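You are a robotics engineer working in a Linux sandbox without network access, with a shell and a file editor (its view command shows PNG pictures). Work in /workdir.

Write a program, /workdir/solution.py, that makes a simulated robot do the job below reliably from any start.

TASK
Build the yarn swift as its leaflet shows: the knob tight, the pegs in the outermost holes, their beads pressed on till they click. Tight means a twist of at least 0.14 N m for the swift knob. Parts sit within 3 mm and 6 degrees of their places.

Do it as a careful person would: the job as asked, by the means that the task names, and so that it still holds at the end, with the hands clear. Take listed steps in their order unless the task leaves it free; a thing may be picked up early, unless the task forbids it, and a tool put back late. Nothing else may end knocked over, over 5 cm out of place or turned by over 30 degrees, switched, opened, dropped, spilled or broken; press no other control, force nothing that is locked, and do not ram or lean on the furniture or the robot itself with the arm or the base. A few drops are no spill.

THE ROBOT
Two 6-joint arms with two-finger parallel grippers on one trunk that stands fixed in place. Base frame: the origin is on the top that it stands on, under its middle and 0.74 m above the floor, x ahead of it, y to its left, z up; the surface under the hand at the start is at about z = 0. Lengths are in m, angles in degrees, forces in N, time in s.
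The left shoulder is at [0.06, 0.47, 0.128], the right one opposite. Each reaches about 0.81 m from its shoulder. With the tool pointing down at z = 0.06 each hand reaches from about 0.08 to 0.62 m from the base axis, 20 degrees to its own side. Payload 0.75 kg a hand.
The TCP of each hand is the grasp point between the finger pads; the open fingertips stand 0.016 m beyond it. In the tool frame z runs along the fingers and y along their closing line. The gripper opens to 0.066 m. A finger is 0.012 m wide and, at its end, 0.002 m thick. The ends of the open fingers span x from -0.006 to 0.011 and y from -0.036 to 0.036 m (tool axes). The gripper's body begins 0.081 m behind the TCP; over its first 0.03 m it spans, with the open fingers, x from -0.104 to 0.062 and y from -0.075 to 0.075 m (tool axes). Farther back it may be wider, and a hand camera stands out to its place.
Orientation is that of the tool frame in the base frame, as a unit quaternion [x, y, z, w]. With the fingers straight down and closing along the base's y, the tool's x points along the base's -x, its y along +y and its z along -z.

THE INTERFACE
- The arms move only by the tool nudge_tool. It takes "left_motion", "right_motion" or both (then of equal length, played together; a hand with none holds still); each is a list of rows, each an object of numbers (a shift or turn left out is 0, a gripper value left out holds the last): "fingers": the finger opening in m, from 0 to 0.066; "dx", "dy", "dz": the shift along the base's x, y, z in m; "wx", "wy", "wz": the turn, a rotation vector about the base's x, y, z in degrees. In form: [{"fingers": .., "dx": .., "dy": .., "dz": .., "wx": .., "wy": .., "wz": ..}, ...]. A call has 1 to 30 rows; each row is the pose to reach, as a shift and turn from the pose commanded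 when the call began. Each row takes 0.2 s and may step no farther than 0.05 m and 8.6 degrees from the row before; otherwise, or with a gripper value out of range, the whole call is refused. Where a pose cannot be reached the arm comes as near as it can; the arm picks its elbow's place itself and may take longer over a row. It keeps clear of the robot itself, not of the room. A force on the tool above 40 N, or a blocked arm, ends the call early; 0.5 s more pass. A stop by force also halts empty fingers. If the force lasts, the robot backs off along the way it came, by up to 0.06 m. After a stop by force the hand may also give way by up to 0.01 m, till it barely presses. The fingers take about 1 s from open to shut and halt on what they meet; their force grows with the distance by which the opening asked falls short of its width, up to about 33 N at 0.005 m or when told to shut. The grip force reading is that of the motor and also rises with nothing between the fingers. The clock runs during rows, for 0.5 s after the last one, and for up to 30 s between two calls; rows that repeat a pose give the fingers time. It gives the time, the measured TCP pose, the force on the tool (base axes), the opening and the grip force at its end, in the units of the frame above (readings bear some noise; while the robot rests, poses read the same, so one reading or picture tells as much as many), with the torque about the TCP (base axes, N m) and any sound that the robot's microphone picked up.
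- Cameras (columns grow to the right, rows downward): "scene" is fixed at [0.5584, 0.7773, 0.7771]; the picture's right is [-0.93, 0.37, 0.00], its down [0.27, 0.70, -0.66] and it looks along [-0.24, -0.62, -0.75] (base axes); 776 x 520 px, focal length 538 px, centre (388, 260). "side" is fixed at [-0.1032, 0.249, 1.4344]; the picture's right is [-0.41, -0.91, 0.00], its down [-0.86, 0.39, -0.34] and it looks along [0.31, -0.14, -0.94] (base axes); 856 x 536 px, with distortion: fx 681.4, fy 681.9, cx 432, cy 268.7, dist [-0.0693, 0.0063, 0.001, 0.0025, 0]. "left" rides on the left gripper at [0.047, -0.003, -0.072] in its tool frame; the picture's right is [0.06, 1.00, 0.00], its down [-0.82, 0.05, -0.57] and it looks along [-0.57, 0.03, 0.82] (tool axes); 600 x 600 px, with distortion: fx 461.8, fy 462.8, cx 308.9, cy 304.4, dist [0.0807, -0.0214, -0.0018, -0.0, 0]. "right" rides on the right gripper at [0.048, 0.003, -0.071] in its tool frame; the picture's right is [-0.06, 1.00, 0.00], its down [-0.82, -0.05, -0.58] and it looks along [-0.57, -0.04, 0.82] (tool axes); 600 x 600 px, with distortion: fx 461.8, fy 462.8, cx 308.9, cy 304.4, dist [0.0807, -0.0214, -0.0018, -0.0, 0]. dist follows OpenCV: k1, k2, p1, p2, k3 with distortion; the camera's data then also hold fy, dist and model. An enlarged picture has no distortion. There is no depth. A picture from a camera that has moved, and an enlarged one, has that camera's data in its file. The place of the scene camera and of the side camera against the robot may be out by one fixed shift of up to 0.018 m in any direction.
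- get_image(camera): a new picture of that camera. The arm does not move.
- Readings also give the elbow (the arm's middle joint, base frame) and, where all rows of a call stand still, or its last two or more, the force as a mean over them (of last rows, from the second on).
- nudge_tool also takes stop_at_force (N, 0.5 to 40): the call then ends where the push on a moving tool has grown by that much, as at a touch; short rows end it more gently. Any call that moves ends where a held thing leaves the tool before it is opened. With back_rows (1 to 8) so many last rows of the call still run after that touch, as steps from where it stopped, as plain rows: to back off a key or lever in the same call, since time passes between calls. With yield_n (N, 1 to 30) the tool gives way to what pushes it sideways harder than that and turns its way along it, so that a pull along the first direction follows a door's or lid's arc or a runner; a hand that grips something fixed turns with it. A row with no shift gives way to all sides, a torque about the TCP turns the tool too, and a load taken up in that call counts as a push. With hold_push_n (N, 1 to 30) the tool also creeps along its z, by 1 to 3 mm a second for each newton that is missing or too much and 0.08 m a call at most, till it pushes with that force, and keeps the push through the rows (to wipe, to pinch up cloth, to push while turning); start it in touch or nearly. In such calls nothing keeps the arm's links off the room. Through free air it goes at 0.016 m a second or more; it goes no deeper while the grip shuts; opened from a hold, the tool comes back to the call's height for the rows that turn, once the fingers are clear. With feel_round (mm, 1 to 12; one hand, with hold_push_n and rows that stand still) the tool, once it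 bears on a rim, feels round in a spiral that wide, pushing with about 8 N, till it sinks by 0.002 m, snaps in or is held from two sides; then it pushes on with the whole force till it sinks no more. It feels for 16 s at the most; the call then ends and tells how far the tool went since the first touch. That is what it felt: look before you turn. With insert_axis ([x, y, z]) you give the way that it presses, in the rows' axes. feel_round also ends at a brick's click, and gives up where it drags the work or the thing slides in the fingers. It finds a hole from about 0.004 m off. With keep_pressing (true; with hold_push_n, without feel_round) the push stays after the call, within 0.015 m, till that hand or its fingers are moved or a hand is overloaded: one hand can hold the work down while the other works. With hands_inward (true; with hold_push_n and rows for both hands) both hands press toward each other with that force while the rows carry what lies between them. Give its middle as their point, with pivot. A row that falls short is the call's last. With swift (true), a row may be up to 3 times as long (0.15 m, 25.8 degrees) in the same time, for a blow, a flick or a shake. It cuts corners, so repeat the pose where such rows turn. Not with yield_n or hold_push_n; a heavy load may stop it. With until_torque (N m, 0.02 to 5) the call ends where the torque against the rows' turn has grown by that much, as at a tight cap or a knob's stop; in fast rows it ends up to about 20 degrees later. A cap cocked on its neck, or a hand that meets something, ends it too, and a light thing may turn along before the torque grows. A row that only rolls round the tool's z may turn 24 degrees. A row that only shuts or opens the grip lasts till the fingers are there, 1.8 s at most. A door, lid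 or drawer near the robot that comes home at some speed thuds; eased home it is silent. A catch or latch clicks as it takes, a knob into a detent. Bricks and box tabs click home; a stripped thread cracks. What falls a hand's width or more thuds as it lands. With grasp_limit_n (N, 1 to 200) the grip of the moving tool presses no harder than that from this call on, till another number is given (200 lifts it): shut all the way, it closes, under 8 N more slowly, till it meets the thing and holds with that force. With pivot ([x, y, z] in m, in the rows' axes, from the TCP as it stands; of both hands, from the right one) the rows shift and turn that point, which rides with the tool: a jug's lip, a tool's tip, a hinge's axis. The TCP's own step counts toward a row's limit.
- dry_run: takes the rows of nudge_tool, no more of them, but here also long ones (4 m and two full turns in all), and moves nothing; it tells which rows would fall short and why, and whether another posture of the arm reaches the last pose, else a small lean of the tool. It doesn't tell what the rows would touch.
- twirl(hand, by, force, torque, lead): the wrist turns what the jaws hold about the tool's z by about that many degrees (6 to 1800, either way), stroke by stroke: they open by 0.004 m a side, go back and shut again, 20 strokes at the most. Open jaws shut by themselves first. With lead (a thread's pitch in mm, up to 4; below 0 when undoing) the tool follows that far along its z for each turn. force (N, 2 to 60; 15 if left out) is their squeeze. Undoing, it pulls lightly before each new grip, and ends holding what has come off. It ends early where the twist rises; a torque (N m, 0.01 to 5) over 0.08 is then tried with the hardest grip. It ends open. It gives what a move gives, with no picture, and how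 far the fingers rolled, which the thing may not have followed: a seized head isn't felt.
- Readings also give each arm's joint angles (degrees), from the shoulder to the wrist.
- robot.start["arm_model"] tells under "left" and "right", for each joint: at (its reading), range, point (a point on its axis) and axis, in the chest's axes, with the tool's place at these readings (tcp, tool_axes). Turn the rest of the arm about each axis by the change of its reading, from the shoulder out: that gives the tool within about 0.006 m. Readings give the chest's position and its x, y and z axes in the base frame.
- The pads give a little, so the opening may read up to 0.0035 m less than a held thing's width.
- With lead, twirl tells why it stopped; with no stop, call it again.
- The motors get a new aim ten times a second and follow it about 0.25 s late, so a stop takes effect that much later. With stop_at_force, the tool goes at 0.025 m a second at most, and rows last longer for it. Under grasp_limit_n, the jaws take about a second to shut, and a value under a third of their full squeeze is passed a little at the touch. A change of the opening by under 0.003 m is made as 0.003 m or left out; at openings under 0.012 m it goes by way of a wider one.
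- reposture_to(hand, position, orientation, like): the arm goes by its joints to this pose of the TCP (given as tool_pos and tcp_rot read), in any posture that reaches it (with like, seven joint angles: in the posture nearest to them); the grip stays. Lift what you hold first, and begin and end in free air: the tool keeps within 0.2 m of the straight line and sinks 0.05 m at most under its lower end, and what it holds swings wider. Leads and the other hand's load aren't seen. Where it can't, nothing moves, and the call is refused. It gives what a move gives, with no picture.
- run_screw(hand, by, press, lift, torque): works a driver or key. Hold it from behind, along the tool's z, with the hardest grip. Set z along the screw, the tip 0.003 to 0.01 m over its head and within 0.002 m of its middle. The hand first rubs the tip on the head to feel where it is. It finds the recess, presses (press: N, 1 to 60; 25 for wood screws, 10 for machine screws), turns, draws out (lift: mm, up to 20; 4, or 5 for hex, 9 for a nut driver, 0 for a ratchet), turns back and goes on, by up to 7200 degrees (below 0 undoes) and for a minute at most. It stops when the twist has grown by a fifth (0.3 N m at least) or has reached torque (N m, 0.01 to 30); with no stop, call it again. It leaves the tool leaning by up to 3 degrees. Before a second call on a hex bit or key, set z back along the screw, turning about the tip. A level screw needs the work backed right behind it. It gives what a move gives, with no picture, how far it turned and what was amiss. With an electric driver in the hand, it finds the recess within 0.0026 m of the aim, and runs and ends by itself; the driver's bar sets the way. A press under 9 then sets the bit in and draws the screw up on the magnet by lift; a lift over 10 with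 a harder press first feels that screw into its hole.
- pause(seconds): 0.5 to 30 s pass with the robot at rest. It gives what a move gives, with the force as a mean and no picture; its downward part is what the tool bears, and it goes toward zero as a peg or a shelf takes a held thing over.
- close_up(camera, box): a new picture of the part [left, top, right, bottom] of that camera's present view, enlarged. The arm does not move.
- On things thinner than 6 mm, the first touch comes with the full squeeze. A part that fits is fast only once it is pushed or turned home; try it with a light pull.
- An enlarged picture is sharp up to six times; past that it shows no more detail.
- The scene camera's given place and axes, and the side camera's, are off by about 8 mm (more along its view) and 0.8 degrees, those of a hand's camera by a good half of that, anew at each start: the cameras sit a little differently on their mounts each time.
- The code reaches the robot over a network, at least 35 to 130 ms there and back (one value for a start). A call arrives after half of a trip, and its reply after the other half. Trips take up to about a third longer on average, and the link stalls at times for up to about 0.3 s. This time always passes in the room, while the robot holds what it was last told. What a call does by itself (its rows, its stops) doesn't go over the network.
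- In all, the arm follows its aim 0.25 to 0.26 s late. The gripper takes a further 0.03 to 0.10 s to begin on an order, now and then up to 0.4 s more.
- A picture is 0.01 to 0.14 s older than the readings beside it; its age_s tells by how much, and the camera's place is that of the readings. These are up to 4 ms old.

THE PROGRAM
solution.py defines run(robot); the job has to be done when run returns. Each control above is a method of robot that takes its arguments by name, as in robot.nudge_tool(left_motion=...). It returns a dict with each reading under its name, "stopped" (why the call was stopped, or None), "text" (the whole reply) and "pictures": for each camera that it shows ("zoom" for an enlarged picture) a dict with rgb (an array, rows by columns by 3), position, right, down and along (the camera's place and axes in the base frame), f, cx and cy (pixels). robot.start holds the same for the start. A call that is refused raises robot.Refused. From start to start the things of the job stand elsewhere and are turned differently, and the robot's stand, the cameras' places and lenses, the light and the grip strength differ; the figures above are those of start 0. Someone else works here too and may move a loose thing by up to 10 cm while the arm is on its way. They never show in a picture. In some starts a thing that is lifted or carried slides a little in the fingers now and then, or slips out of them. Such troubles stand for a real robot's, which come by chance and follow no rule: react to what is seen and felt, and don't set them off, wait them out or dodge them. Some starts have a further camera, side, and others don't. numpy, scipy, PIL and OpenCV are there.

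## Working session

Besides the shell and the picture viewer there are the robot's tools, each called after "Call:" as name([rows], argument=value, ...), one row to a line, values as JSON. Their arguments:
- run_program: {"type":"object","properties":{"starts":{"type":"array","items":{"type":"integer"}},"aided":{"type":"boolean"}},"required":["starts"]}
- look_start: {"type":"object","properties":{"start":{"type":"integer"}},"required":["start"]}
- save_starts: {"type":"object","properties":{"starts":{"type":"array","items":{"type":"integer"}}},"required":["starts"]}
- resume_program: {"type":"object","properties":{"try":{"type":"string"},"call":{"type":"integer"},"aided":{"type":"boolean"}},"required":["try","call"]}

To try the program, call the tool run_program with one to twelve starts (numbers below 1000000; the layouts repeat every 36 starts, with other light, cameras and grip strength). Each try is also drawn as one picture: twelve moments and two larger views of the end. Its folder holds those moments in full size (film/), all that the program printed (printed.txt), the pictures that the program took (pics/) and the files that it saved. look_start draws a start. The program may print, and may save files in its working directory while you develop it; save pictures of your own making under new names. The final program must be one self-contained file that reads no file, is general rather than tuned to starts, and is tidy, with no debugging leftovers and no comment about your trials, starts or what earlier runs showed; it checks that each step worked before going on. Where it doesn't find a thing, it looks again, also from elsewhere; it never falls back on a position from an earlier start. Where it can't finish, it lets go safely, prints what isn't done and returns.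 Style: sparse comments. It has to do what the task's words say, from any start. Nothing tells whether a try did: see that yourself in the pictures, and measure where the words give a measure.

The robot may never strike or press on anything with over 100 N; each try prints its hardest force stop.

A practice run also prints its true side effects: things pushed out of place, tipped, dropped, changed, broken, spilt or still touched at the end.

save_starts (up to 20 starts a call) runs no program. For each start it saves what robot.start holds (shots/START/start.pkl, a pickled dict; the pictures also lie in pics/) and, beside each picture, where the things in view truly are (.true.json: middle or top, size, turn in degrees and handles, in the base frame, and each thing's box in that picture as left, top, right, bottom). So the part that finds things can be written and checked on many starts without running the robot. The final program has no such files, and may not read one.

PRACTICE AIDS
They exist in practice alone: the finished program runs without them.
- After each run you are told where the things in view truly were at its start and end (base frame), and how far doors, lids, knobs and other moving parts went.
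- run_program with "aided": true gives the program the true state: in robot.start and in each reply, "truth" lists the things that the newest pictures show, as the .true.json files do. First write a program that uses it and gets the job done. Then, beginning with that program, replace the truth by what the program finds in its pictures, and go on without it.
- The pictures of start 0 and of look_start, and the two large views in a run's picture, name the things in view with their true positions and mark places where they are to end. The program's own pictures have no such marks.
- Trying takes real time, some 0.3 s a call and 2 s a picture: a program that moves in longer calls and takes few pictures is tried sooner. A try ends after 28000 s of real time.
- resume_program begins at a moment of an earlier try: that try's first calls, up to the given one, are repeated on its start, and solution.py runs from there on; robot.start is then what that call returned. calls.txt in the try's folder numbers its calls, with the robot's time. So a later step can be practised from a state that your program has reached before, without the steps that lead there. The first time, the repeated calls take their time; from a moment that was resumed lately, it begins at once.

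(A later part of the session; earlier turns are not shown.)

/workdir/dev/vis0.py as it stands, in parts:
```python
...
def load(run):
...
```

Call:
run_program(starts=[32,33,34,37,38,39,40,41,42,43,44,45], aided=true)

```text
start 32: the program ran to its end; ended at 986 s after 688 calls; force stops 0; side effects: none; picture: runs/042_start32/film.png
truly, at the start (base frame, m): swift foot middle [0.322, 0.075, 0.059], turned 147.0 degrees; turned column middle [0.122, 0.094, 0.025], turned -128.0 degrees; bearing ring middle [0.165, -0.082, 0.005], turned -143.0 degrees; brass collar middle [0.184, 0.152, 0.005], turned -93.0 degrees; teal swift arm middle [0.428, 0.253, 0.008], turned 11.0 degrees; orange swift arm middle [0.412, 0.364, 0.008], turned 12.0 degrees; swift peg middle [0.365, -0.073, 0.054], turned -81.0 degrees; swift peg middle [0.373, -0.123, 0.054], turned -81.0 degrees; swift peg middle [0.381, -0.172, 0.054], turned -81.0 degrees; swift peg middle [0.389, -0.221, 0.054], turned -81.0 degrees; swift knob middle [0.019, -0.106, 0.01], turned -56.0 degrees; peg bead middle [0.241, -0.153, 0.012], turned 81.0 degrees; peg bead middle [0.407, -0.322, 0.012], turned -106.0 degrees; peg bead middle [0.208, -0.222, 0.012], turned -137.0 degrees; peg bead middle [0.107, -0.242, 0.012], turned 128.0 degrees; peg holder middle [0.377, -0.147, 0.01], turned -81.0 degrees
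truly, at the end (base frame, m): swift foot middle [0.244, 0.036, 0.059], turned 136.0 degrees; turned column middle [0.244, 0.036, 0.047], turned -159.0 degrees; bearing ring middle [0.244, 0.036, 0.077], turned 136.0 degrees; brass collar middle [0.244, 0.036, 0.102], turned 103.0 degrees; teal swift arm middle [0.244, 0.036, 0.089], turned -180.0 degrees; orange swift arm middle [0.244, 0.036, 0.089], turned 90.0 degrees; swift peg middle [0.245, 0.186, 0.131], turned 40.0 degrees; swift peg middle [0.093, 0.036, 0.131], turned 136.0 degrees; swift peg middle [0.242, -0.114, 0.13], turned -129.0 degrees; swift peg middle [0.394, 0.036, 0.131], turned 20.0 degrees; swift knob middle [0.244, 0.036, 0.117], turned -151.0 degrees; peg bead middle [0.394, 0.036, 0.179], turned 168.0 degrees; peg bead middle [0.242, -0.114, 0.179], turned -54.0 degrees; peg bead middle [0.245, 0.186, 0.179], turned 64.0 degrees; peg bead middle [0.093, 0.036, 0.179], turned 40.0 degrees; white two-by-two brick middle [0.366, 0.555, 0.012], turned 87.0 degrees
cpu 73 s, 688 calls, 15 mounted ['198 the collar is not in its place tb=']

start 33: the program ran to its end; ended at 1042 s after 704 calls; force stops 0; side effects: none; picture: runs/042_start33/film.png
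truly, at the start (base frame, m): swift foot middle [0.425, 0.075, 0.059], turned -86.0 degrees; turned column middle [0.206, 0.105, 0.025], turned -90.0 degrees; bearing ring middle [0.303, -0.159, 0.005], turned -107.0 degrees; brass collar middle [0.222, -0.071, 0.005], turned 83.0 degrees; teal swift arm middle [0.322, 0.222, 0.008], turned -3.0 degrees; orange swift arm middle [0.296, 0.341, 0.008], turned 170.0 degrees; swift peg middle [0.41, -0.125, 0.054], turned -90.0 degrees; swift peg middle [0.41, -0.175, 0.054], turned -90.0 degrees; swift peg middle [0.41, -0.225, 0.054], turned -90.0 degrees; swift peg middle [0.41, -0.275, 0.054], turned -90.0 degrees; swift knob middle [0.071, -0.099, 0.01], turned -127.0 degrees; peg bead middle [0.268, -0.054, 0.012], turned -19.0 degrees; peg bead middle [0.194, 0.006, 0.012], turned -84.0 degrees; peg bead middle [0.276, 0.047, 0.012], turned 27.0 degrees; peg bead middle [0.471, -0.184, 0.012], turned -103.0 degrees; peg holder middle [0.41, -0.2, 0.01], turned -90.0 degrees
truly, at the end (base frame, m): swift foot middle [0.296, -0.009, 0.059], turned -67.0 degrees; turned column middle [0.296, -0.009, 0.047], turned -84.0 degrees; bearing ring middle [0.296, -0.009, 0.077], turned -117.0 degrees; brass collar middle [0.296, -0.009, 0.102], turned -25.0 degrees; teal swift arm middle [0.296, -0.009, 0.089], turned -179.0 degrees; orange swift arm middle [0.297, -0.009, 0.089], turned -89.0 degrees; swift peg middle [0.295, 0.14, 0.131], turned 74.0 degrees; swift peg middle [0.146, -0.011, 0.131], turned 133.0 degrees; swift peg middle [0.299, -0.159, 0.131], turned -119.0 degrees; swift peg middle [0.447, -0.007, 0.131], turned 16.0 degrees; swift knob middle [0.296, -0.009, 0.117], turned 4.0 degrees; peg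 bead middle [0.447, -0.007, 0.179], turned 41.0 degrees; peg bead middle [0.146, -0.011, 0.179], turned 33.0 degrees; peg bead middle [0.295, 0.14, 0.179], turned 30.0 degrees; peg bead middle [0.299, -0.159, 0.179], turned 163.0 degrees; yellow round brick middle [0.216, 0.553, 0.012], turned -86.0 degrees
cpu 80 s, 704 calls, 15 mounted []

start 34: the program ran to its end; ended at 984 s after 699 calls; force stops 0; side effects: none; picture: runs/042_start34/film.png
truly, at the start (base frame, m): swift foot middle [0.25, 0.039, 0.059], turned 1.0 degrees; turned column middle [0.072, -0.247, 0.025], turned 155.0 degrees; bearing ring middle [0.329, -0.365, 0.005], turned 2.0 degrees; brass collar middle [0.166, -0.367, 0.005], turned -66.0 degrees; teal swift arm middle [0.394, 0.454, 0.008], turned -170.0 degrees; orange swift arm middle [0.19, 0.246, 0.008], turned -173.0 degrees; swift peg middle [0.347, -0.096, 0.054], turned -68.0 degrees; swift peg middle [0.366, -0.142, 0.054], turned -68.0 degrees; swift peg middle [0.384, -0.188, 0.054], turned -68.0 degrees; swift peg middle [0.403, -0.235, 0.054], turned -68.0 degrees; swift knob middle [0.213, -0.098, 0.01], turned 55.0 degrees; peg bead middle [0.424, 0.039, 0.012], turned -4.0 degrees; peg bead middle [0.096, -0.118, 0.012], turned -28.0 degrees; peg bead middle [0.046, -0.181, 0.012], turned 77.0 degrees; peg bead middle [0.223, -0.186, 0.012], turned 134.0 degrees; black two-by-two sloped brick middle [0.348, 0.591, 0.012], turned 89.0 degrees
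truly, at the end (base frame, m): swift foot middle [0.251, 0.023, 0.059], turned -8.0 degrees; turned column middle [0.251, 0.023, 0.047], turned 139.0 degrees; bearing ring middle [0.251, 0.023, 0.077], turned -22.0 degrees; brass collar middle [0.251, 0.023, 0.102], turned 143.0 degrees; teal swift arm middle [0.252, 0.023, 0.089], turned 90.0 degrees; orange swift arm middle [0.251, 0.023, 0.089], turned -1.0 degrees; swift peg middle [0.101, 0.026, 0.131], turned 162.0 degrees; swift peg middle [0.251, -0.127, 0.131], turned -134.0 degrees; swift peg middle [0.401, 0.021, 0.13], turned -42.0 degrees; swift peg middle [0.252, 0.173, 0.131], turned 110.0 degrees; swift knob middle [0.251, 0.023, 0.117], turned 155.0 degrees; peg bead middle [0.401, 0.021, 0.179], turned -111.0 degrees; peg bead middle [0.252, 0.173, 0.179], turned 153.0 degrees; peg bead middle [0.251, -0.127, 0.179], turned 55.0 degrees; peg bead middle [0.101, 0.026, 0.179], turned 120.0 degrees; yellow round brick middle [0.216, 0.603, 0.012], turned -86.0 degrees
cpu 71 s, 699 calls, 15 mounted []

start 37: the program ran to its end; ended at 961 s after 666 calls; force stops 0; side effects: none; picture: runs/042_start37/film.png
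truly, at the start (base frame, m): swift foot middle [0.252, 0.006, 0.059], turned 89.0 degrees; turned column middle [0.406, -0.078, 0.025], turned -20.0 degrees; bearing ring middle [0.288, -0.284, 0.005], turned 8.0 degrees; brass collar middle [0.253, -0.229, 0.005], turned 179.0 degrees; teal swift arm middle [0.296, 0.134, 0.008], turned 180.0 degrees; orange swift arm middle [0.153, 0.296, 0.008], turned -20.0 degrees; swift peg middle [0.412, -0.211, 0.054], turned -90.0 degrees; swift peg middle [0.412, -0.261, 0.054], turned -90.0 degrees; swift peg middle [0.412, -0.311, 0.054], turned -90.0 degrees; swift peg middle [0.412, -0.361, 0.054], turned -90.0 degrees; swift knob middle [0.257, -0.133, 0.01], turned -53.0 degrees; peg bead middle [0.267, -0.345, 0.012], turned -6.0 degrees; peg bead middle [0.58, -0.272, 0.012], turned -42.0 degrees; peg bead middle [0.148, -0.345, 0.012], turned 131.0 degrees; peg bead middle [0.314, -0.221, 0.012], turned -97.0 degrees; black two-by-two sloped brick middle [0.348, 0.491, 0.012], turned 89.0 degrees
truly, at the end (base frame, m): swift foot middle [0.252, 0.002, 0.059], turned 86.0 degrees; turned column middle [0.252, 0.002, 0.047], turned 3.0 degrees; bearing ring middle [0.252, 0.003, 0.077], turned -114.0 degrees; brass collar middle [0.252, 0.002, 0.102], turned -8.0 degrees; teal swift arm middle [0.252, 0.003, 0.089], turned -89.0 degrees; orange swift arm middle [0.252, 0.003, 0.089], turned 1.0 degrees; swift peg middle [0.25, 0.153, 0.131], turned 46.0 degrees; swift peg middle [0.102, 0.0, 0.131], turned 148.0 degrees; swift peg middle [0.254, -0.147, 0.131], turned -137.0 degrees; swift peg middle [0.402, 0.005, 0.131], turned -72.0 degrees; swift knob middle [0.252, 0.002, 0.117], turned 129.0 degrees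; peg bead middle [0.25, 0.153, 0.179], turned -161.0 degrees; peg bead middle [0.254, -0.147, 0.179], turned 5.0 degrees; peg bead middle [0.102, 0.0, 0.179], turned 36.0 degrees; peg bead middle [0.402, 0.005, 0.179], turned -45.0 degrees; yellow round brick middle [0.216, 0.503, 0.012], turned -86.0 degrees
cpu 71 s, 666 calls, 15 mounted []

start 38: the program ran to its end; ended at 2674 s after 1157 calls; force stops 0; side effects: none; picture: runs/042_start38/film.png
truly, at the start (base frame, m): swift foot middle [0.196, 0.143, 0.059], turned 146.0 degrees; turned column middle [0.212, -0.288, 0.025], turned -173.0 degrees; bearing ring middle [0.353, 0.167, 0.005], turned -117.0 degrees; brass collar middle [0.189, -0.199, 0.005], turned -156.0 degrees; teal swift arm middle [0.454, 0.426, 0.008], turned -177.0 degrees; orange swift arm middle [0.357, 0.307, 0.008], turned -2.0 degrees; swift peg middle [0.323, -0.108, 0.054], turned -65.0 degrees; swift peg middle [0.344, -0.154, 0.054], turned -65.0 degrees; swift peg middle [0.365, -0.199, 0.054], turned -65.0 degrees; swift peg middle [0.386, -0.245, 0.054], turned -65.0 degrees; swift knob middle [0.075, -0.093, 0.01], turned 126.0 degrees; peg bead middle [0.351, 0.055, 0.012], turned 57.0 degrees; peg bead middle [0.096, -0.201, 0.012], turned 55.0 degrees; peg bead middle [0.484, -0.29, 0.012], turned -5.0 degrees; peg bead middle [0.235, -0.012, 0.012], turned -15.0 degrees; white two-by-two brick middle [0.366, 0.555, 0.012], turned 87.0 degrees
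truly, at the end (base frame, m): swift foot middle [0.236, 0.021, 0.059], turned 100.0 degrees; turned column middle [0.236, 0.022, 0.047], turned 165.0 degrees; bearing ring middle [0.235, 0.022, 0.077], turned 174.0 degrees; brass collar middle [0.236, 0.021, 0.102], turned -41.0 degrees; teal swift arm middle [0.236, 0.022, 0.089], turned -90.0 degrees; orange swift arm middle [0.236, 0.022, 0.089], turned 1.0 degrees; swift peg middle [0.224, -0.141, 0.055], turned -58.0 degrees; swift peg middle [0.235, 0.172, 0.131], turned 45.0 degrees; swift peg middle [0.236, -0.128, 0.131], turned -47.0 degrees; swift peg middle [0.086, 0.018, 0.13], turned -122.0 degrees; swift knob middle [0.236, 0.021, 0.117], turned -114.0 degrees; peg bead middle [0.302, 0.238, 0.012], turned 41.0 degrees; peg bead middle [0.096, -0.201, 0.012], turned 55.0 degrees; peg bead middle [0.485, -0.301, 0.012], turned 11.0 degrees; peg bead middle [0.043, 0.138, 0.012], turned 12.0 degrees; black two-by-two sloped brick middle [0.298, 0.591, 0.012], turned 89.0 degrees
Stopped, as the peg was not found. Not done: set the pegs, press on the beads, check the pegs.
cpu 564 s, 1157 calls, 10 mounted ['555 the peg was not found tb=', '654 the peg was not found tb=', '753 the peg was not found tb=', '852 the peg was not found tb=', '951 the peg was not found tb=', '1050 the peg was not found tb=', '1149 the peg was not found tb=']

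start 39: the program ran to its end; ended at 980 s after 685 calls; force stops 0; side effects: none; picture: runs/042_start39/film.png
truly, at the start (base frame, m): swift foot middle [0.406, 0.052, 0.059], turned -163.0 degrees; turned column middle [0.263, -0.01, 0.025], turned -38.0 degrees; bearing ring middle [0.48, -0.274, 0.005], turned 49.0 degrees; brass collar middle [0.388, -0.086, 0.005], turned 141.0 degrees; teal swift arm middle [0.368, 0.174, 0.008], turned -3.0 degrees; orange swift arm middle [0.271, 0.347, 0.008], turned 1.0 degrees; swift peg middle [0.41, -0.175, 0.054], turned -90.0 degrees; swift peg middle [0.41, -0.225, 0.054], turned -90.0 degrees; swift peg middle [0.41, -0.275, 0.054], turned -90.0 degrees; swift peg middle [0.41, -0.325, 0.054], turned -90.0 degrees; swift knob middle [0.318, -0.482, 0.01], turned 179.0 degrees; peg bead middle [0.29, -0.317, 0.012], turned -125.0 degrees; peg bead middle [0.391, -0.387, 0.012], turned -29.0 degrees; peg bead middle [0.296, -0.088, 0.012], turned -75.0 degrees; peg bead middle [0.276, -0.221, 0.012], turned 133.0 degrees; peg holder middle [0.41, -0.25, 0.01], turned -90.0 degrees
truly, at the end (base frame, m): swift foot middle [0.262, -0.003, 0.059], turned -130.0 degrees; turned column middle [0.262, -0.003, 0.047], turned -34.0 degrees; bearing ring middle [0.261, -0.003, 0.077], turned 164.0 degrees; brass collar middle [0.262, -0.003, 0.102], turned -132.0 degrees; teal swift arm middle [0.262, -0.003, 0.089], turned 90.0 degrees; orange swift arm middle [0.262, -0.003, 0.089], turned 0.0 degrees; swift peg middle [0.262, 0.147, 0.131], turned 46.0 degrees; swift peg middle [0.112, -0.002, 0.131], turned 135.0 degrees; swift peg middle [0.262, -0.153, 0.131], turned -136.0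 degrees; swift peg middle [0.412, -0.004, 0.131], turned 23.0 degrees; swift knob middle [0.262, -0.003, 0.117], turned 21.0 degrees; peg bead middle [0.112, -0.002, 0.179], turned 170.0 degrees; peg bead middle [0.262, -0.153, 0.179], turned -51.0 degrees; peg bead middle [0.262, 0.147, 0.179], turned 174.0 degrees; peg bead middle [0.412, -0.004, 0.179], turned -145.0 degrees; yellow round brick middle [0.216, 0.503, 0.012], turned -86.0 degrees
cpu 73 s, 685 calls, 15 mounted []

start 40: the program ran to its end; ended at 986 s after 693 calls; force stops 0; side effects: none; picture: runs/042_start40/film.png
truly, at the start (base frame, m): swift foot middle [0.28, 0.065, 0.059], turned -57.0 degrees; turned column middle [0.415, 0.091, 0.025], turned 169.0 degrees; bearing ring middle [0.242, -0.077, 0.005], turned 45.0 degrees; brass collar middle [0.363, -0.319, 0.005], turned -57.0 degrees; teal swift arm middle [0.431, 0.447, 0.008], turned -13.0 degrees; orange swift arm middle [0.317, 0.29, 0.008], turned -5.0 degrees; swift peg middle [0.43, -0.088, 0.054], turned -90.0 degrees; swift peg middle [0.43, -0.138, 0.054], turned -90.0 degrees; swift peg middle [0.43, -0.188, 0.054], turned -90.0 degrees; swift peg middle [0.431, -0.238, 0.054], turned -90.0 degrees; swift knob middle [0.112, -0.246, 0.01], turned 151.0 degrees; peg bead middle [0.171, -0.115, 0.012], turned -12.0 degrees; peg bead middle [0.325, -0.198, 0.012], turned 122.0 degrees; peg bead middle [0.214, -0.161, 0.012], turned -14.0 degrees; peg bead middle [0.222, -0.31, 0.012], turned 40.0 degrees; peg holder middle [0.43, -0.163, 0.01], turned -90.0 degrees
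truly, at the end (base frame, m): swift foot middle [0.273, 0.008, 0.059], turned -72.0 degrees; turned column middle [0.273, 0.008, 0.047], turned 133.0 degrees; bearing ring middle [0.273, 0.008, 0.077], turned -32.0 degrees; brass collar middle [0.273, 0.008, 0.102], turned 141.0 degrees; teal swift arm middle [0.273, 0.008, 0.089], turned 0.0 degrees; orange swift arm middle [0.273, 0.008, 0.089], turned 89.0 degrees; swift peg middle [0.275, 0.158, 0.131], turned 63.0 degrees; swift peg middle [0.123, 0.009, 0.131], turned 138.0 degrees; swift peg middle [0.272, -0.142, 0.131], turned -136.0 degrees; swift peg middle [0.423, 0.007, 0.131], turned -1.0 degrees; swift knob middle [0.273, 0.008, 0.117], turned -65.0 degrees; peg bead middle [0.123, 0.009, 0.179], turned -108.0 degrees; peg bead middle [0.423, 0.007, 0.179], turned -129.0 degrees; peg bead middle [0.275, 0.158, 0.179], turned 118.0 degrees; peg bead middle [0.272, -0.142, 0.179], turned 44.0 degrees; yellow round brick middle [0.216, 0.603, 0.012], turned -86.0 degrees
cpu 73 s, 693 calls, 15 mounted []

start 41: the program ran to its end; ended at 1005 s after 708 calls; force stops 0; side effects: none; picture: runs/042_start41/film.png
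truly, at the start (base frame, m): swift foot middle [0.345, 0.1, 0.059], turned -43.0 degrees; turned column middle [0.294, -0.071, 0.025], turned 42.0 degrees; bearing ring middle [0.156, -0.165, 0.005], turned 65.0 degrees; brass collar middle [0.342, -0.222, 0.005], turned 171.0 degrees; teal swift arm middle [0.35, 0.22, 0.008], turned 0.0 degrees; orange swift arm middle [0.286, 0.391, 0.008], turned -168.0 degrees; swift peg middle [0.406, -0.119, 0.054], turned -87.0 degrees; swift peg middle [0.409, -0.169, 0.054], turned -87.0 degrees; swift peg middle [0.411, -0.219, 0.054], turned -87.0 degrees; swift peg middle [0.414, -0.269, 0.054], turned -87.0 degrees; swift knob middle [0.176, -0.261, 0.01], turned 101.0 degrees; peg bead middle [0.183, 0.058, 0.012], turned 53.0 degrees; peg bead middle [0.337, -0.152, 0.012], turned -126.0 degrees; peg bead middle [0.387, -0.408, 0.012], turned -126.0 degrees; peg bead middle [0.358, -0.048, 0.012], turned 135.0 degrees; peg holder middle [0.41, -0.194, 0.01], turned -87.0 degrees
truly, at the end (base frame, m): swift foot middle [0.276, -0.004, 0.059], turned -64.0 degrees; turned column middle [0.276, -0.004, 0.047], turned 63.0 degrees; bearing ring middle [0.276, -0.003, 0.077], turned -40.0 degrees; brass collar middle [0.276, -0.003, 0.102], turned -9.0 degrees; teal swift arm middle [0.276, -0.003, 0.089], turned 180.0 degrees; orange swift arm middle [0.276, -0.004, 0.089], turned -90.0 degrees; swift peg middle [0.277, 0.146, 0.131], turned 42.0 degrees; swift peg middle [0.126, -0.003, 0.131], turned 135.0 degrees; swift peg middle [0.276, -0.154, 0.13], turned 143.0 degrees; swift peg middle [0.427, -0.004, 0.131], turned 15.0 degrees; swift knob middle [0.276, -0.004, 0.117], turned -102.0 degrees; peg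 bead middle [0.126, -0.003, 0.179], turned 118.0 degrees; peg bead middle [0.427, -0.004, 0.179], turned 33.0 degrees; peg bead middle [0.276, -0.154, 0.179], turned -87.0 degrees; peg bead middle [0.277, 0.146, 0.179], turned -115.0 degrees; yellow round brick middle [0.216, 0.553, 0.012], turned -86.0 degrees
cpu 74 s, 708 calls, 15 mounted []

start 42: the program ran to its end; ended at 1028 s after 713 calls; force stops 0; side effects: none; picture: runs/042_start42/film.png
truly, at the start (base frame, m): swift foot middle [0.295, -0.03, 0.059], turned -90.0 degrees; turned column middle [0.449, 0.081, 0.025], turned -58.0 degrees; bearing ring middle [0.284, -0.153, 0.005], turned 0.0 degrees; brass collar middle [0.165, 0.026, 0.005], turned -119.0 degrees; teal swift arm middle [0.423, 0.181, 0.008], turned -6.0 degrees; orange swift arm middle [0.298, 0.318, 0.008], turned -175.0 degrees; swift peg middle [0.351, -0.222, 0.054], turned -104.0 degrees; swift peg middle [0.338, -0.27, 0.054], turned -104.0 degrees; swift peg middle [0.326, -0.319, 0.054], turned -104.0 degrees; swift peg middle [0.314, -0.367, 0.054], turned -104.0 degrees; swift knob middle [0.395, -0.046, 0.01], turned 71.0 degrees; peg bead middle [0.234, 0.087, 0.012], turned 54.0 degrees; peg bead middle [0.483, -0.025, 0.012], turned -145.0 degrees; peg bead middle [0.102, -0.223, 0.012], turned 126.0 degrees; peg bead middle [0.398, -0.468, 0.012], turned -161.0 degrees; white two-by-two brick middle [0.416, 0.455, 0.012], turned 87.0 degrees
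truly, at the end (base frame, m): swift foot middle [0.28, 0.0, 0.059], turned -83.0 degrees; turned column middle [0.28, 0.001, 0.047], turned -76.0 degrees; bearing ring middle [0.28, 0.001, 0.077], turned -133.0 degrees; brass collar middle [0.28, 0.001, 0.102], turned 20.0 degrees; teal swift arm middle [0.28, 0.001, 0.089], turned 90.0 degrees; orange swift arm middle [0.28, 0.001, 0.089], turned 179.0 degrees; swift peg middle [0.281, 0.151, 0.131], turned -45.0 degrees; swift peg middle [0.13, 0.003, 0.131], turned 149.0 degrees; swift peg middle [0.279, -0.149, 0.131], turned -117.0 degrees; swift peg middle [0.43, -0.002, 0.131], turned 14.0 degrees; swift knob middle [0.28, 0.0, 0.117], turned -104.0 degrees; peg bead middle [0.13, 0.003, 0.179], turned -179.0 degrees; peg bead middle [0.281, 0.151, 0.179], turned 42.0 degrees; peg bead middle [0.43, -0.002, 0.179], turned -162.0 degrees; peg bead middle [0.279, -0.149, 0.179], turned -105.0 degrees; yellow round brick middle [0.216, 0.503, 0.012], turned -86.0 degrees
cpu 73 s, 713 calls, 15 mounted []

start 43: the program ran to its end; ended at 981 s after 693 calls; force stops 0; side effects: none; picture: runs/042_start43/film.png
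truly, at the start (base frame, m): swift foot middle [0.325, -0.061, 0.059], turned -99.0 degrees; turned column middle [0.028, -0.139, 0.025], turned -72.0 degrees; bearing ring middle [0.187, -0.101, 0.005], turned 23.0 degrees; brass collar middle [0.173, -0.307, 0.005], turned -67.0 degrees; teal swift arm middle [0.335, 0.186, 0.008], turned -4.0 degrees; orange swift arm middle [0.402, 0.255, 0.008], turned -5.0 degrees; swift peg middle [0.429, -0.191, 0.054], turned -104.0 degrees; swift peg middle [0.417, -0.24, 0.054], turned -104.0 degrees; swift peg middle [0.405, -0.288, 0.054], turned -104.0 degrees; swift peg middle [0.393, -0.337, 0.054], turned -104.0 degrees; swift knob middle [0.323, -0.204, 0.01], turned 0.0 degrees; peg bead middle [0.289, 0.112, 0.012], turned -45.0 degrees; peg bead middle [0.37, 0.123, 0.012], turned -163.0 degrees; peg bead middle [0.224, -0.422, 0.012], turned 111.0 degrees; peg bead middle [0.275, -0.436, 0.012], turned -75.0 degrees; black two-by-two sloped brick middle [0.348, 0.491, 0.012], turned 89.0 degrees
truly, at the end (base frame, m): swift foot middle [0.287, -0.008, 0.059], turned -99.0 degrees; turned column middle [0.287, -0.008, 0.047], turned -86.0 degrees; bearing ring middle [0.287, -0.008, 0.077], turned -40.0 degrees; brass collar middle [0.287, -0.008, 0.102], turned -42.0 degrees; teal swift arm middle [0.288, -0.008, 0.089], turned 0.0 degrees; orange swift arm middle [0.288, -0.008, 0.089], turned -90.0 degrees; swift peg middle [0.438, -0.008, 0.131], turned -44.0 degrees; swift peg middle [0.288, 0.142, 0.131], turned 107.0 degrees; swift peg middle [0.138, -0.008, 0.131], turned 138.0 degrees; swift peg middle [0.288, -0.158, 0.131], turned -165.0 degrees; swift knob middle [0.287, -0.008, 0.117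], turned 143.0 degrees; peg bead middle [0.288, 0.142, 0.179], turned 10.0 degrees; peg bead middle [0.438, -0.008, 0.179], turned 143.0 degrees; peg bead middle [0.138, -0.008, 0.179], turned 74.0 degrees; peg bead middle [0.288, -0.158, 0.179], turned -35.0 degrees; white two-by-two brick middle [0.416, 0.455, 0.012], turned 87.0 degrees
cpu 71 s, 693 calls, 15 mounted ['137 the left arm was stopped: stopped in row 3 (']

start 44: the program ran to its end; ended at 970 s after 687 calls; force stops 0; side effects: none; picture: runs/042_start44/film.png
truly, at the start (base frame, m): swift foot middle [0.327, -0.065, 0.059], turned -89.0 degrees; turned column middle [0.449, 0.004, 0.025], turned 143.0 degrees; bearing ring middle [0.231, -0.374, 0.005], turned -33.0 degrees; brass collar middle [0.282, -0.275, 0.005], turned -171.0 degrees; teal swift arm middle [0.245, 0.124, 0.008], turned -173.0 degrees; orange swift arm middle [0.238, 0.332, 0.008], turned -166.0 degrees; swift peg middle [0.386, -0.182, 0.054], turned -74.0 degrees; swift peg middle [0.4, -0.23, 0.054], turned -74.0 degrees; swift peg middle [0.413, -0.278, 0.054], turned -74.0 degrees; swift peg middle [0.427, -0.326, 0.054], turned -74.0 degrees; swift knob middle [0.31, -0.377, 0.01], turned -12.0 degrees; peg bead middle [0.373, 0.038, 0.012], turned 123.0 degrees; peg bead middle [0.084, -0.136, 0.012], turned -149.0 degrees; peg bead middle [0.189, 0.055, 0.012], turned -92.0 degrees; peg bead middle [0.206, -0.22, 0.012], turned 45.0 degrees; black two-by-two sloped brick middle [0.348, 0.491, 0.012], turned 89.0 degrees
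truly, at the end (base frame, m): swift foot middle [0.28, -0.003, 0.059], turned -90.0 degrees; turned column middle [0.28, -0.003, 0.047], turned 120.0 degrees; bearing ring middle [0.28, -0.003, 0.077], turned -24.0 degrees; brass collar middle [0.281, -0.003, 0.102], turned -69.0 degrees; teal swift arm middle [0.281, -0.003, 0.089], turned -90.0 degrees; orange swift arm middle [0.281, -0.003, 0.089], turned -180.0 degrees; swift peg middle [0.431, -0.002, 0.131], turned -44.0 degrees; swift peg middle [0.28, 0.147, 0.131], turned 45.0 degrees; swift peg middle [0.131, -0.004, 0.131], turned 144.0 degrees; swift peg middle [0.282, -0.153, 0.131], turned -45.0 degrees; swift knob middle [0.28, -0.003, 0.117], turned -153.0 degrees; peg bead middle [0.28, 0.147, 0.179], turned 98.0 degrees; peg bead middle [0.431, -0.002, 0.179], turned -37.0 degrees; peg bead middle [0.131, -0.004, 0.179], turned 19.0 degrees; peg bead middle [0.282, -0.153, 0.179], turned 13.0 degrees; yellow round brick middle [0.216, 0.503, 0.012], turned -86.0 degrees
cpu 72 s, 687 calls, 15 mounted []

start 45: the program ran to its end; ended at 887 s after 636 calls; force stops 1, the hardest at 40 N; side effects: swift arm low is still touched; swift peg3 is still touched; picture: runs/042_start45/film.png
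truly, at the start (base frame, m): swift foot middle [0.299, 0.041, 0.059], turned -90.0 degrees; turned column middle [0.056, -0.277, 0.025], turned -41.0 degrees; bearing ring middle [0.105, -0.027, 0.005], turned -81.0 degrees; brass collar middle [0.493, -0.245, 0.005], turned 102.0 degrees; teal swift arm middle [0.275, 0.26, 0.008], turned 167.0 degrees; orange swift arm middle [0.359, 0.433, 0.008], turned 160.0 degrees; swift peg middle [0.376, -0.071, 0.054], turned -82.0 degrees; swift peg middle [0.383, -0.121, 0.054], turned -82.0 degrees; swift peg middle [0.391, -0.17, 0.054], turned -82.0 degrees; swift peg middle [0.398, -0.22, 0.054], turned -82.0 degrees; swift knob middle [0.35, -0.355, 0.01], turned -2.0 degrees; peg bead middle [0.274, -0.231, 0.012], turned 23.0 degrees; peg bead middle [0.298, 0.161, 0.012], turned 135.0 degrees; peg bead middle [0.164, 0.045, 0.012], turned -4.0 degrees; peg bead middle [0.373, 0.151, 0.012], turned 31.0 degrees; peg holder middle [0.387, -0.145, 0.01], turned -82.0 degrees
truly, at the end (base frame, m): swift foot middle [0.099, -0.224, 0.059], turned -140.0 degrees; turned column middle [0.099, -0.224, 0.047], turned -106.0 degrees; bearing ring middle [0.099, -0.224, 0.077], turned -114.0 degrees; brass collar middle [0.099, -0.223, 0.102], turned -72.0 degrees; teal swift arm middle [0.099, -0.224, 0.09], turned -92.0 degrees; orange swift arm middle [0.099, -0.224, 0.089], turned 178.0 degrees; swift peg middle [0.105, -0.072, 0.126], turned -72.0 degrees; swift peg middle [0.093, -0.372, 0.136], turned 47.0 degrees; swift peg middle [-0.051, -0.217, 0.13], turned -47.0 degrees; swift peg middle [0.249, -0.436, 0.302], turned -101.0 degrees; swift knob middle [0.099, -0.224, 0.117], turned 174.0 degrees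; peg bead middle [0.274, -0.231, 0.012], turned 23.0 degrees; peg bead middle [0.32, 0.339, 0.012], turned 180.0 degrees; peg bead middle [0.059, 0.141, 0.012], turned 12.0 degrees; peg bead middle [0.42, 0.317, 0.012], turned 73.0 degrees; yellow round brick middle [0.216, 0.603, 0.012], turned -86.0 degrees
Stopped, as no room to put the peg down. Not done: set the pegs, press on the beads, check the pegs.
cpu 76 s, 636 calls, 10 mounted ['193 the orange arm is not in its place tb=', '216 the right arm was stopped: stopped in row 18', '426 the cross was not gripped tb=', '507 the cross was not gripped tb=', '563 no room to put the peg down tb=', '574 no room to put the peg down tb=', '585 no room to put the peg down tb=', '596 no room to put the peg down tb=']
```

```bash
cd /workdir; grep -v "^[0-9]* [0-9]*s \(peck\|lower\|track\|tight\|stroke\|knob\)" runs/042_start38/trace.txt | awk '$1>=380 && $1<=660' | cut -c1-200
```

```text
381 572s found peg [365.6,-238.4,9.0] err[0.6,1.6,-0.5] tilt0/0.0 scores=[66.3]
383 578s confirm peg [364.4,-238.9,9.0] err[-0.6,1.1,-0.5] tilt0/0.0 score=0.55 both=[0.6]
386 582s over peg [364.4,-238.9,9.0] r g36.0 F[1.1,0.7,0.6] cost6.8 pitch30 miss=[0.5,-0.1,-1.1]
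388 583s load peg [364.9,-239.4,10.2] err[-0.9,0.0,0.7] tilt1/0.6 r g12.5 F[3.4,2.2,-0.4] off[-13.2,-0.5,38.6] met=0.70 moved=[0.1,0.3,-1.4]
391 588s load peg [268.0,-434.1,263.4] err[0.1,1.3,1.9] tilt30/29.9 r g12.5 F[4.8,3.3,4.8] off[-13.2,-0.7,37.1] met=0.78 moved=[-0.0,-0.3,0.3]
404 607s lifted l g27.5 F[1.3,-3.3,-0.1] short=[0.0,0.0,0.8] tipped=0.33
407 610s load peg [234.6,-128.3,116.8] err[-0.4,0.4,0.2] tilt2/2.1 r g12.5 F[-6.5,-6.7,-2.0] off[-13.2,-0.9,37.4] met=0.60 moved=[-0.8,0.3,-0.2]
410 614s aim peg [234.6,-128.3,116.8] r g12.5 F[-1.2,0.0,-0.6] miss=[0.0,-0.5,3.8] X=[234.7,-127.6,89.5]
412 617s in peg [234.6,-128.3,116.8] r g12.5 F[-1.1,-4.6,3.2] miss=[0.8,-0.7,-3.9] x=[-8.1,2.5]
414 618s load peg [235.3,-127.5,78.4] err[-0.8,0.1,-0.2] tilt4/3.2 r g12.5 F[4.4,0.3,12.1] off[-14.6,-0.6,36.8] met=0.70 moved=[0.2,-0.1,0.0]
414 618s down peg [235.3,-127.5,78.4] miss=[-0.3,0.9,0.2]
418 622s seated peg [234.0,-127.4,79.6] err[-2.0,0.6,0.0] tilt3/2.6 met=0.56 d=[-0.0,0.4,-0.5]
425 636s confirm peg [364.8,-197.6,9.0] err[34.8,7.4,-0.5] tilt0/0.0 score=-0.18 both=[-0.2]
427 639s found peg [329.1,-203.4,9.0] err[0.1,2.6,-0.5] tilt0/0.0 scores=[45.3]
429 643s confirm peg [329.1,-204.3,9.0] err[0.1,1.7,-0.5] tilt0/0.0 score=0.60 both=[0.6]
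431 646s over peg [329.1,-204.3,9.0] r g36.0 F[-2.9,-3.0,2.4] cost0.5 pitch0 miss=[-0.0,0.1,-0.5]
433 647s load peg [329.4,-205.0,9.9] err[-0.5,1.0,0.4] tilt0/0.0 r g12.5 F[-0.7,-2.1,2.3] off[2.2,-0.0,43.5] met=0.74 moved=[0.3,-0.7,-0.9]
436 652s load peg [252.2,-435.2,257.5] err[-0.2,1.6,1.0] tilt1/0.6 r g12.5 F[-0.8,1.6,-5.5] off[2.5,-0.8,42.6] met=0.75 moved=[0.1,0.0,0.1]
449 671s lifted l g27.5 F[0.2,-0.2,-0.1] short=[0.0,0.0,0.8] tipped=0.02
452 675s load peg [233.8,-127.5,120.4] err[-0.4,1.4,0.8] tilt2/1.7 r g12.5 F[1.8,0.3,3.4] off[2.7,-0.8,42.6] met=0.78 moved=[-0.3,-0.0,-0.1]
453 677s aim peg [233.8,-127.5,120.4] r g12.5 F[4.7,8.3,1.9] miss=[-0.1,-0.0,4.7] X=[235.8,-127.5,91.1]
454 678s in peg [233.8,-127.5,120.4] r g12.5 F[-0.7,-3.5,1.8] miss=[-1.0,-1.0,-4.6] x=[-7.7,-6.4]
456 679s load peg [235.5,-127.1,80.2] err[-0.9,0.8,0.6] tilt3/3.2 r g12.5 F[1.0,5.3,9.1] off[2.4,-0.8,42.5] met=0.74 moved=[0.3,-0.1,-0.1]
456 679s down peg [235.5,-127.1,80.2] miss=[0.2,0.9,2.0]
460 683s seated peg [235.4,-126.6,79.8] err[-0.8,1.4,0.3] tilt3/2.6 met=0.78 d=[-0.7,-0.5,1.3]
467 696s confirm peg [385.9,-243.4,9.0] err[161.9,-102.4,-1.5] tilt26/0.0 score=-0.18 both=[-0.2]
469 699s found scores=[]
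471 704s found peg [177.9,-80.1,8.0] err[-80.4,89.2,-47.0] tilt26/90.0 scores=[30.8]
474 714s found peg [567.1,-523.7,8.0] err[387.5,-384.7,-47.0] tilt26/90.0 scores=[32.9]
484 730s found scores=[]
495 752s found peg [303.3,-284.1,9.0] err[79.3,-143.1,-1.5] tilt26/0.0 scores=[28.3]
515 818s found peg [363.6,-533.5,8.0] err[95.7,-385.7,-47.0] tilt26/90.0 scores=[24.2]
537 895s found peg [322.1,64.4,8.0] err[86.3,-63.2,-123.0] tilt0/90.0 scores=[31.4]
555 951s found peg [511.4,-533.3,8.0] err[243.3,-386.4,-47.0] tilt26/90.0 scores=[22.4]
555 951s FAILED the peg was not found tb=
566 972s confirm peg [385.1,-243.3,9.0] err[161.1,-102.3,-1.5] tilt26/0.0 score=-0.18 both=[-0.2]
568 975s found scores=[]
570 980s found peg [178.2,-80.6,8.0] err[-80.0,88.9,-47.0] tilt26/90.0 scores=[34.6]
573 990s found peg [178.2,-80.6,8.0] err[-80.0,88.9,-47.0] tilt26/90.0 scores=[34.6]
583 1006s found scores=[]
594 1028s found scores=[]
614 1094s found peg [366.4,-533.8,8.0] err[98.5,-385.3,-47.0] tilt26/90.0 scores=[34.9]
636 1169s found scores=[]
654 1225s found peg [509.7,-533.8,8.0] err[241.9,-385.0,-47.0] tilt26/90.0 scores=[18.7]
654 1225s FAILED the peg was not found tb=
```

View /workdir/runs/042_start38/film.png

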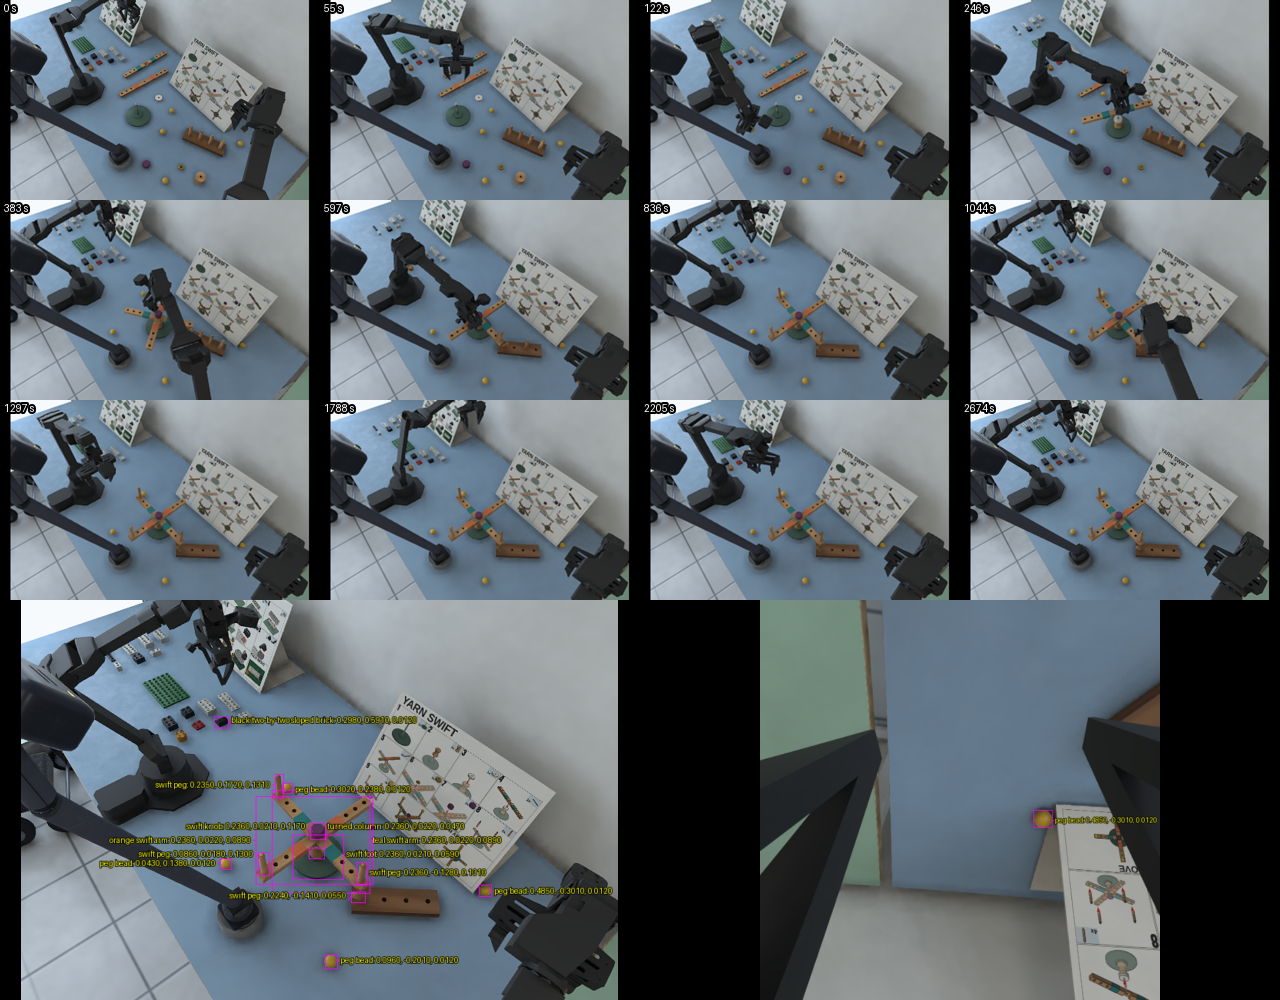

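```bash
cd /workdir && grep -v "^[0-9]* [0-9]*s \(peck\|lower\|tight\|stroke\|knob\|aim\|down\|in \)" runs/042_start38/trace.txt | awk '$1<=381' | grep -i "site\|peg\|track\|lifted\|FAIL\|stopp" | cut -c1-170 | tail -42; python3 - <<'E'
import pickle,numpy as np
L=pickle.load(open('/workdir/runs/042_start38/log.pkl','rb'))
last=None
for name,kw,d,_ in L[:480]:
    T=d.get('truth')
    if T:
        h=[t for t in T if t['name']=='peg holder']
        pegs=[np.round(t['centre'],3).tolist()+[t['tilt']] for t in T if t['name']=='swift peg' and t['centre'][2]<.06]
        s=str([(np.round(t['centre'],3).tolist(),t['yaw']) for t in h])
        if h and s!=last: print(d.get('n'),d.get('stack',[])[2:6],s,pegs); last=s
E
```

```text
176 257s track foot [234.9,27.7,0.0] err[-2.1,1.7,0.0] tilt0/0.0 yaw-19.8 tilt0.3 (160,0) met=0.96
187 274s track foot [235.1,27.6,0.0] err[-1.9,1.6,0.0] tilt0/0.0 yaw-19.8 tilt0.3 (160,0) met=0.91
195 283s track foot [235.1,27.5,0.0] err[-1.9,1.5,0.0] tilt0/0.0 yaw-20.0 tilt0.5 (160,0) met=0.95
199 286s track foot [235.5,27.9,0.0] err[-1.5,1.9,0.0] tilt0/0.0 yaw-20.5 tilt1.8 (160,0) met=0.69
207 306s track foot [235.4,27.5,0.0] err[-1.6,1.5,0.0] tilt0/0.0 yaw-19.8 tilt0.4 (160,0) met=0.89
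211 312s track foot [235.3,27.6,0.0] err[-1.7,1.6,0.0] tilt0/0.0 yaw-53.7 tilt0.3 (126,0) met=0.88
221 328s track foot [235.8,27.3,0.0] err[-1.2,1.3,0.0] tilt0/0.0 yaw-53.6 tilt0.3 (126,0) met=0.88
226 334s track foot [236.1,27.1,0.0] err[-0.9,1.1,0.0] tilt0/0.0 yaw-53.4 tilt0.3 (126,0) met=0.75
230 338s track foot [235.9,27.5,0.0] err[-1.1,1.5,0.0] tilt0/0.0 yaw-53.5 tilt0.4 (126,0) met=0.75
242 357s track foot [235.4,27.6,0.0] err[-1.6,1.6,0.0] tilt0/0.0 yaw-52.5 tilt3.0 (126,0) met=0.75
249 364s track foot [235.0,27.0,0.0] err[-2.0,1.0,0.0] tilt0/0.0 yaw-52.5 tilt3.2 (126,0) met=0.78
257 376s track foot [235.6,27.5,0.0] err[-1.4,1.5,0.0] tilt0/0.0 yaw-53.1 tilt2.2 (127,0) met=0.71
260 388s track foot [235.5,27.6,0.0] err[-1.5,1.6,0.0] tilt0/0.0 yaw-52.4 tilt2.6 (127,0) met=0.76
269 405s track foot [235.5,27.8,0.0] err[-1.5,1.8,0.0] tilt0/0.0 yaw-52.1 tilt2.2 (127,0) met=0.76
279 422s track foot [236.2,25.9,0.0] err[-1.8,0.9,0.0] tilt0/0.0 yaw-54.0 tilt1.1 (126,0) met=0.80
287 438s track foot [237.2,24.8,0.0] err[-1.8,1.8,0.0] tilt0/0.0 yaw-55.0 tilt1.7 (126,0) met=0.74
297 454s track foot [237.1,24.7,0.0] err[-1.9,1.7,0.0] tilt0/0.0 yaw-55.0 tilt1.6 (126,0) met=0.76
307 472s track foot [237.2,23.6,0.0] err[-1.8,1.6,0.0] tilt0/0.0 yaw-55.1 tilt1.4 (126,0) met=0.73
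314 ['roll', 'screw', 'attempt', 'work']  stopped in row 19 (right hand): the torque grew by the amount asked; the commanded pose is now the m
319 487s track foot [234.3,22.4,0.0] err[-1.7,1.4,0.0] tilt0/0.0 yaw-53.0 tilt3.2 (127,0) met=0.70
322 495s confirm peg [342.6,-151.8,9.0] err[-1.4,2.2,-0.5] tilt0/0.0 score=0.31 both=[0.3]
325 498s over peg [342.6,-151.8,9.0] r g35.7 F[1.1,0.9,2.6] cost0.9 pitch0 miss=[0.5,-0.2,-0.0]
327 500s load peg [342.9,-152.6,10.1] err[-1.1,1.4,0.6] tilt0/0.1 r g12.5 F[-3.7,-5.8,0.2] off[0.6,-1.2,43.2] met=0.61 moved=[0.8,-0.1,-1.1]
330 505s load peg [254.9,-435.4,259.9] err[-0.7,0.8,1.4] tilt1/0.9 r g12.5 F[4.9,1.1,4.5] off[1.5,-1.3,42.1] met=0.71 moved=[-0.6,0.0,-0.1]
333 509s track foot [234.1,23.0,0.0] err[-1.9,2.0,0.0] tilt0/0.0 yaw-52.8 tilt2.5 (127,0) met=0.75
335 511s track foot [233.9,22.8,0.0] err[-2.1,1.8,0.0] tilt0/0.0 yaw-52.8 tilt0.4 (127,0) met=0.92
344 522s lifted l g27.5 F[0.3,1.1,-1.0] short=[0.0,0.0,0.8] tipped=-0.02
345 522s track foot [233.9,22.5,0.0] err[-2.1,1.5,0.0] tilt0/0.0 yaw-90.0 tilt2.1 (90,2) met=0.76
347 526s load peg [234.8,-128.1,119.5] err[-0.9,1.0,1.0] tilt2/2.5 r g12.5 F[1.0,0.0,3.8] off[1.0,-1.0,42.0] met=0.68 moved=[-0.1,-0.2,0.2]
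347 526s track foot [234.1,23.1,0.0] err[-1.9,2.1,0.0] tilt0/0.0 yaw-89.6 tilt3.1 (90,2) met=0.70
355 536s out peg [234.8,-128.1,119.5] r g12.5 F[-2.5,-4.0,4.9] miss=[0.2,-0.5,-0.4] x=[-7.7,-6.4]
357 538s load peg [235.6,-127.1,113.6] err[-0.4,1.0,0.9] tilt5/5.2 r g12.5 F[-0.7,0.8,-5.9] off[0.8,-1.0,42.2] met=0.68 moved=[0.3,-0.2,-0.4]
357 538s track foot [234.5,23.5,0.0] err[-1.5,2.5,0.0] tilt0/0.0 yaw-89.8 tilt3.2 (90,3) met=0.68
362 545s out peg [235.6,-127.1,113.6] r g12.5 F[-3.2,-2.3,7.0] miss=[-1.1,-0.4,-0.1] x=[-7.6,-6.4]
364 547s load peg [235.8,-126.3,112.9] err[-0.9,1.0,1.2] tilt5/5.3 r g12.5 F[-0.8,0.7,-5.3] off[-0.5,-0.4,41.7] met=0.70 moved=[0.9,-0.2,0.1]
364 547s track foot [236.0,22.6,0.0] err[-0.0,1.6,0.0] tilt0/0.0 yaw-89.8 tilt3.2 (90,3) met=0.71
368 551s load peg [236.0,-128.0,78.9] err[-0.3,0.8,0.3] tilt3/2.8 r g12.5 F[3.0,5.6,6.5] off[-1.8,-0.4,41.6] met=0.65 moved=[-0.2,-0.1,0.3]
368 551s track foot [236.0,22.6,0.0] err[-0.0,1.6,0.0] tilt0/0.0 yaw-90.1 tilt3.0 (90,3) met=0.97
372 555s track foot [234.7,22.8,0.0] err[-1.3,1.8,0.0] tilt0/0.0 yaw-89.6 tilt2.8 (90,3) met=0.76
372 555s seated peg [235.4,-127.8,79.6] err[-0.5,1.1,0.1] tilt3/2.7 met=0.74 d=[-0.3,-0.5,0.9]
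379 569s confirm peg [322.8,-105.8,9.0] err[67.8,39.2,-2.5] tilt15/0.0 score=-0.19 both=[-0.2]
381 572s found peg [365.6,-238.4,9.0] err[0.6,1.6,-0.5] tilt0/0.0 scores=[66.3]
2 ['run', 'follow', 'drive', 'park'] [([0.354, -0.177, 0.01], -65.0)] [[0.323, -0.108, 0.054, 0], [0.344, -0.154, 0.054, 0], [0.365, -0.199, 0.054, 0], [0.386, -0.245, 0.054, 0]]
328 ['run', 'follow', 'move', 'rise'] [([0.353, -0.177, 0.01], -65.0)] [[0.319, -0.115, 0.054, 9], [0.364, -0.2, 0.054, 0], [0.385, -0.245, 0.054, 0]]
337 ['run', 'follow', 'swing', 'steady'] [([0.312, -0.188, 0.01], -44.0)] [[0.252, -0.145, 0.055, 16], [0.329, -0.205, 0.054, 0], [0.365, -0.24, 0.054, 0]]
434 ['run', 'follow', 'move', 'rise'] [([0.311, -0.189, 0.01], -45.0)] [[0.258, -0.137, 0.054, 0]]
443 ['grip', 'steady', 'set_pegs', 'attempt'] [([0.298, -0.189, 0.01], -41.0)] [[0.228, -0.141, 0.054, 21]]
```

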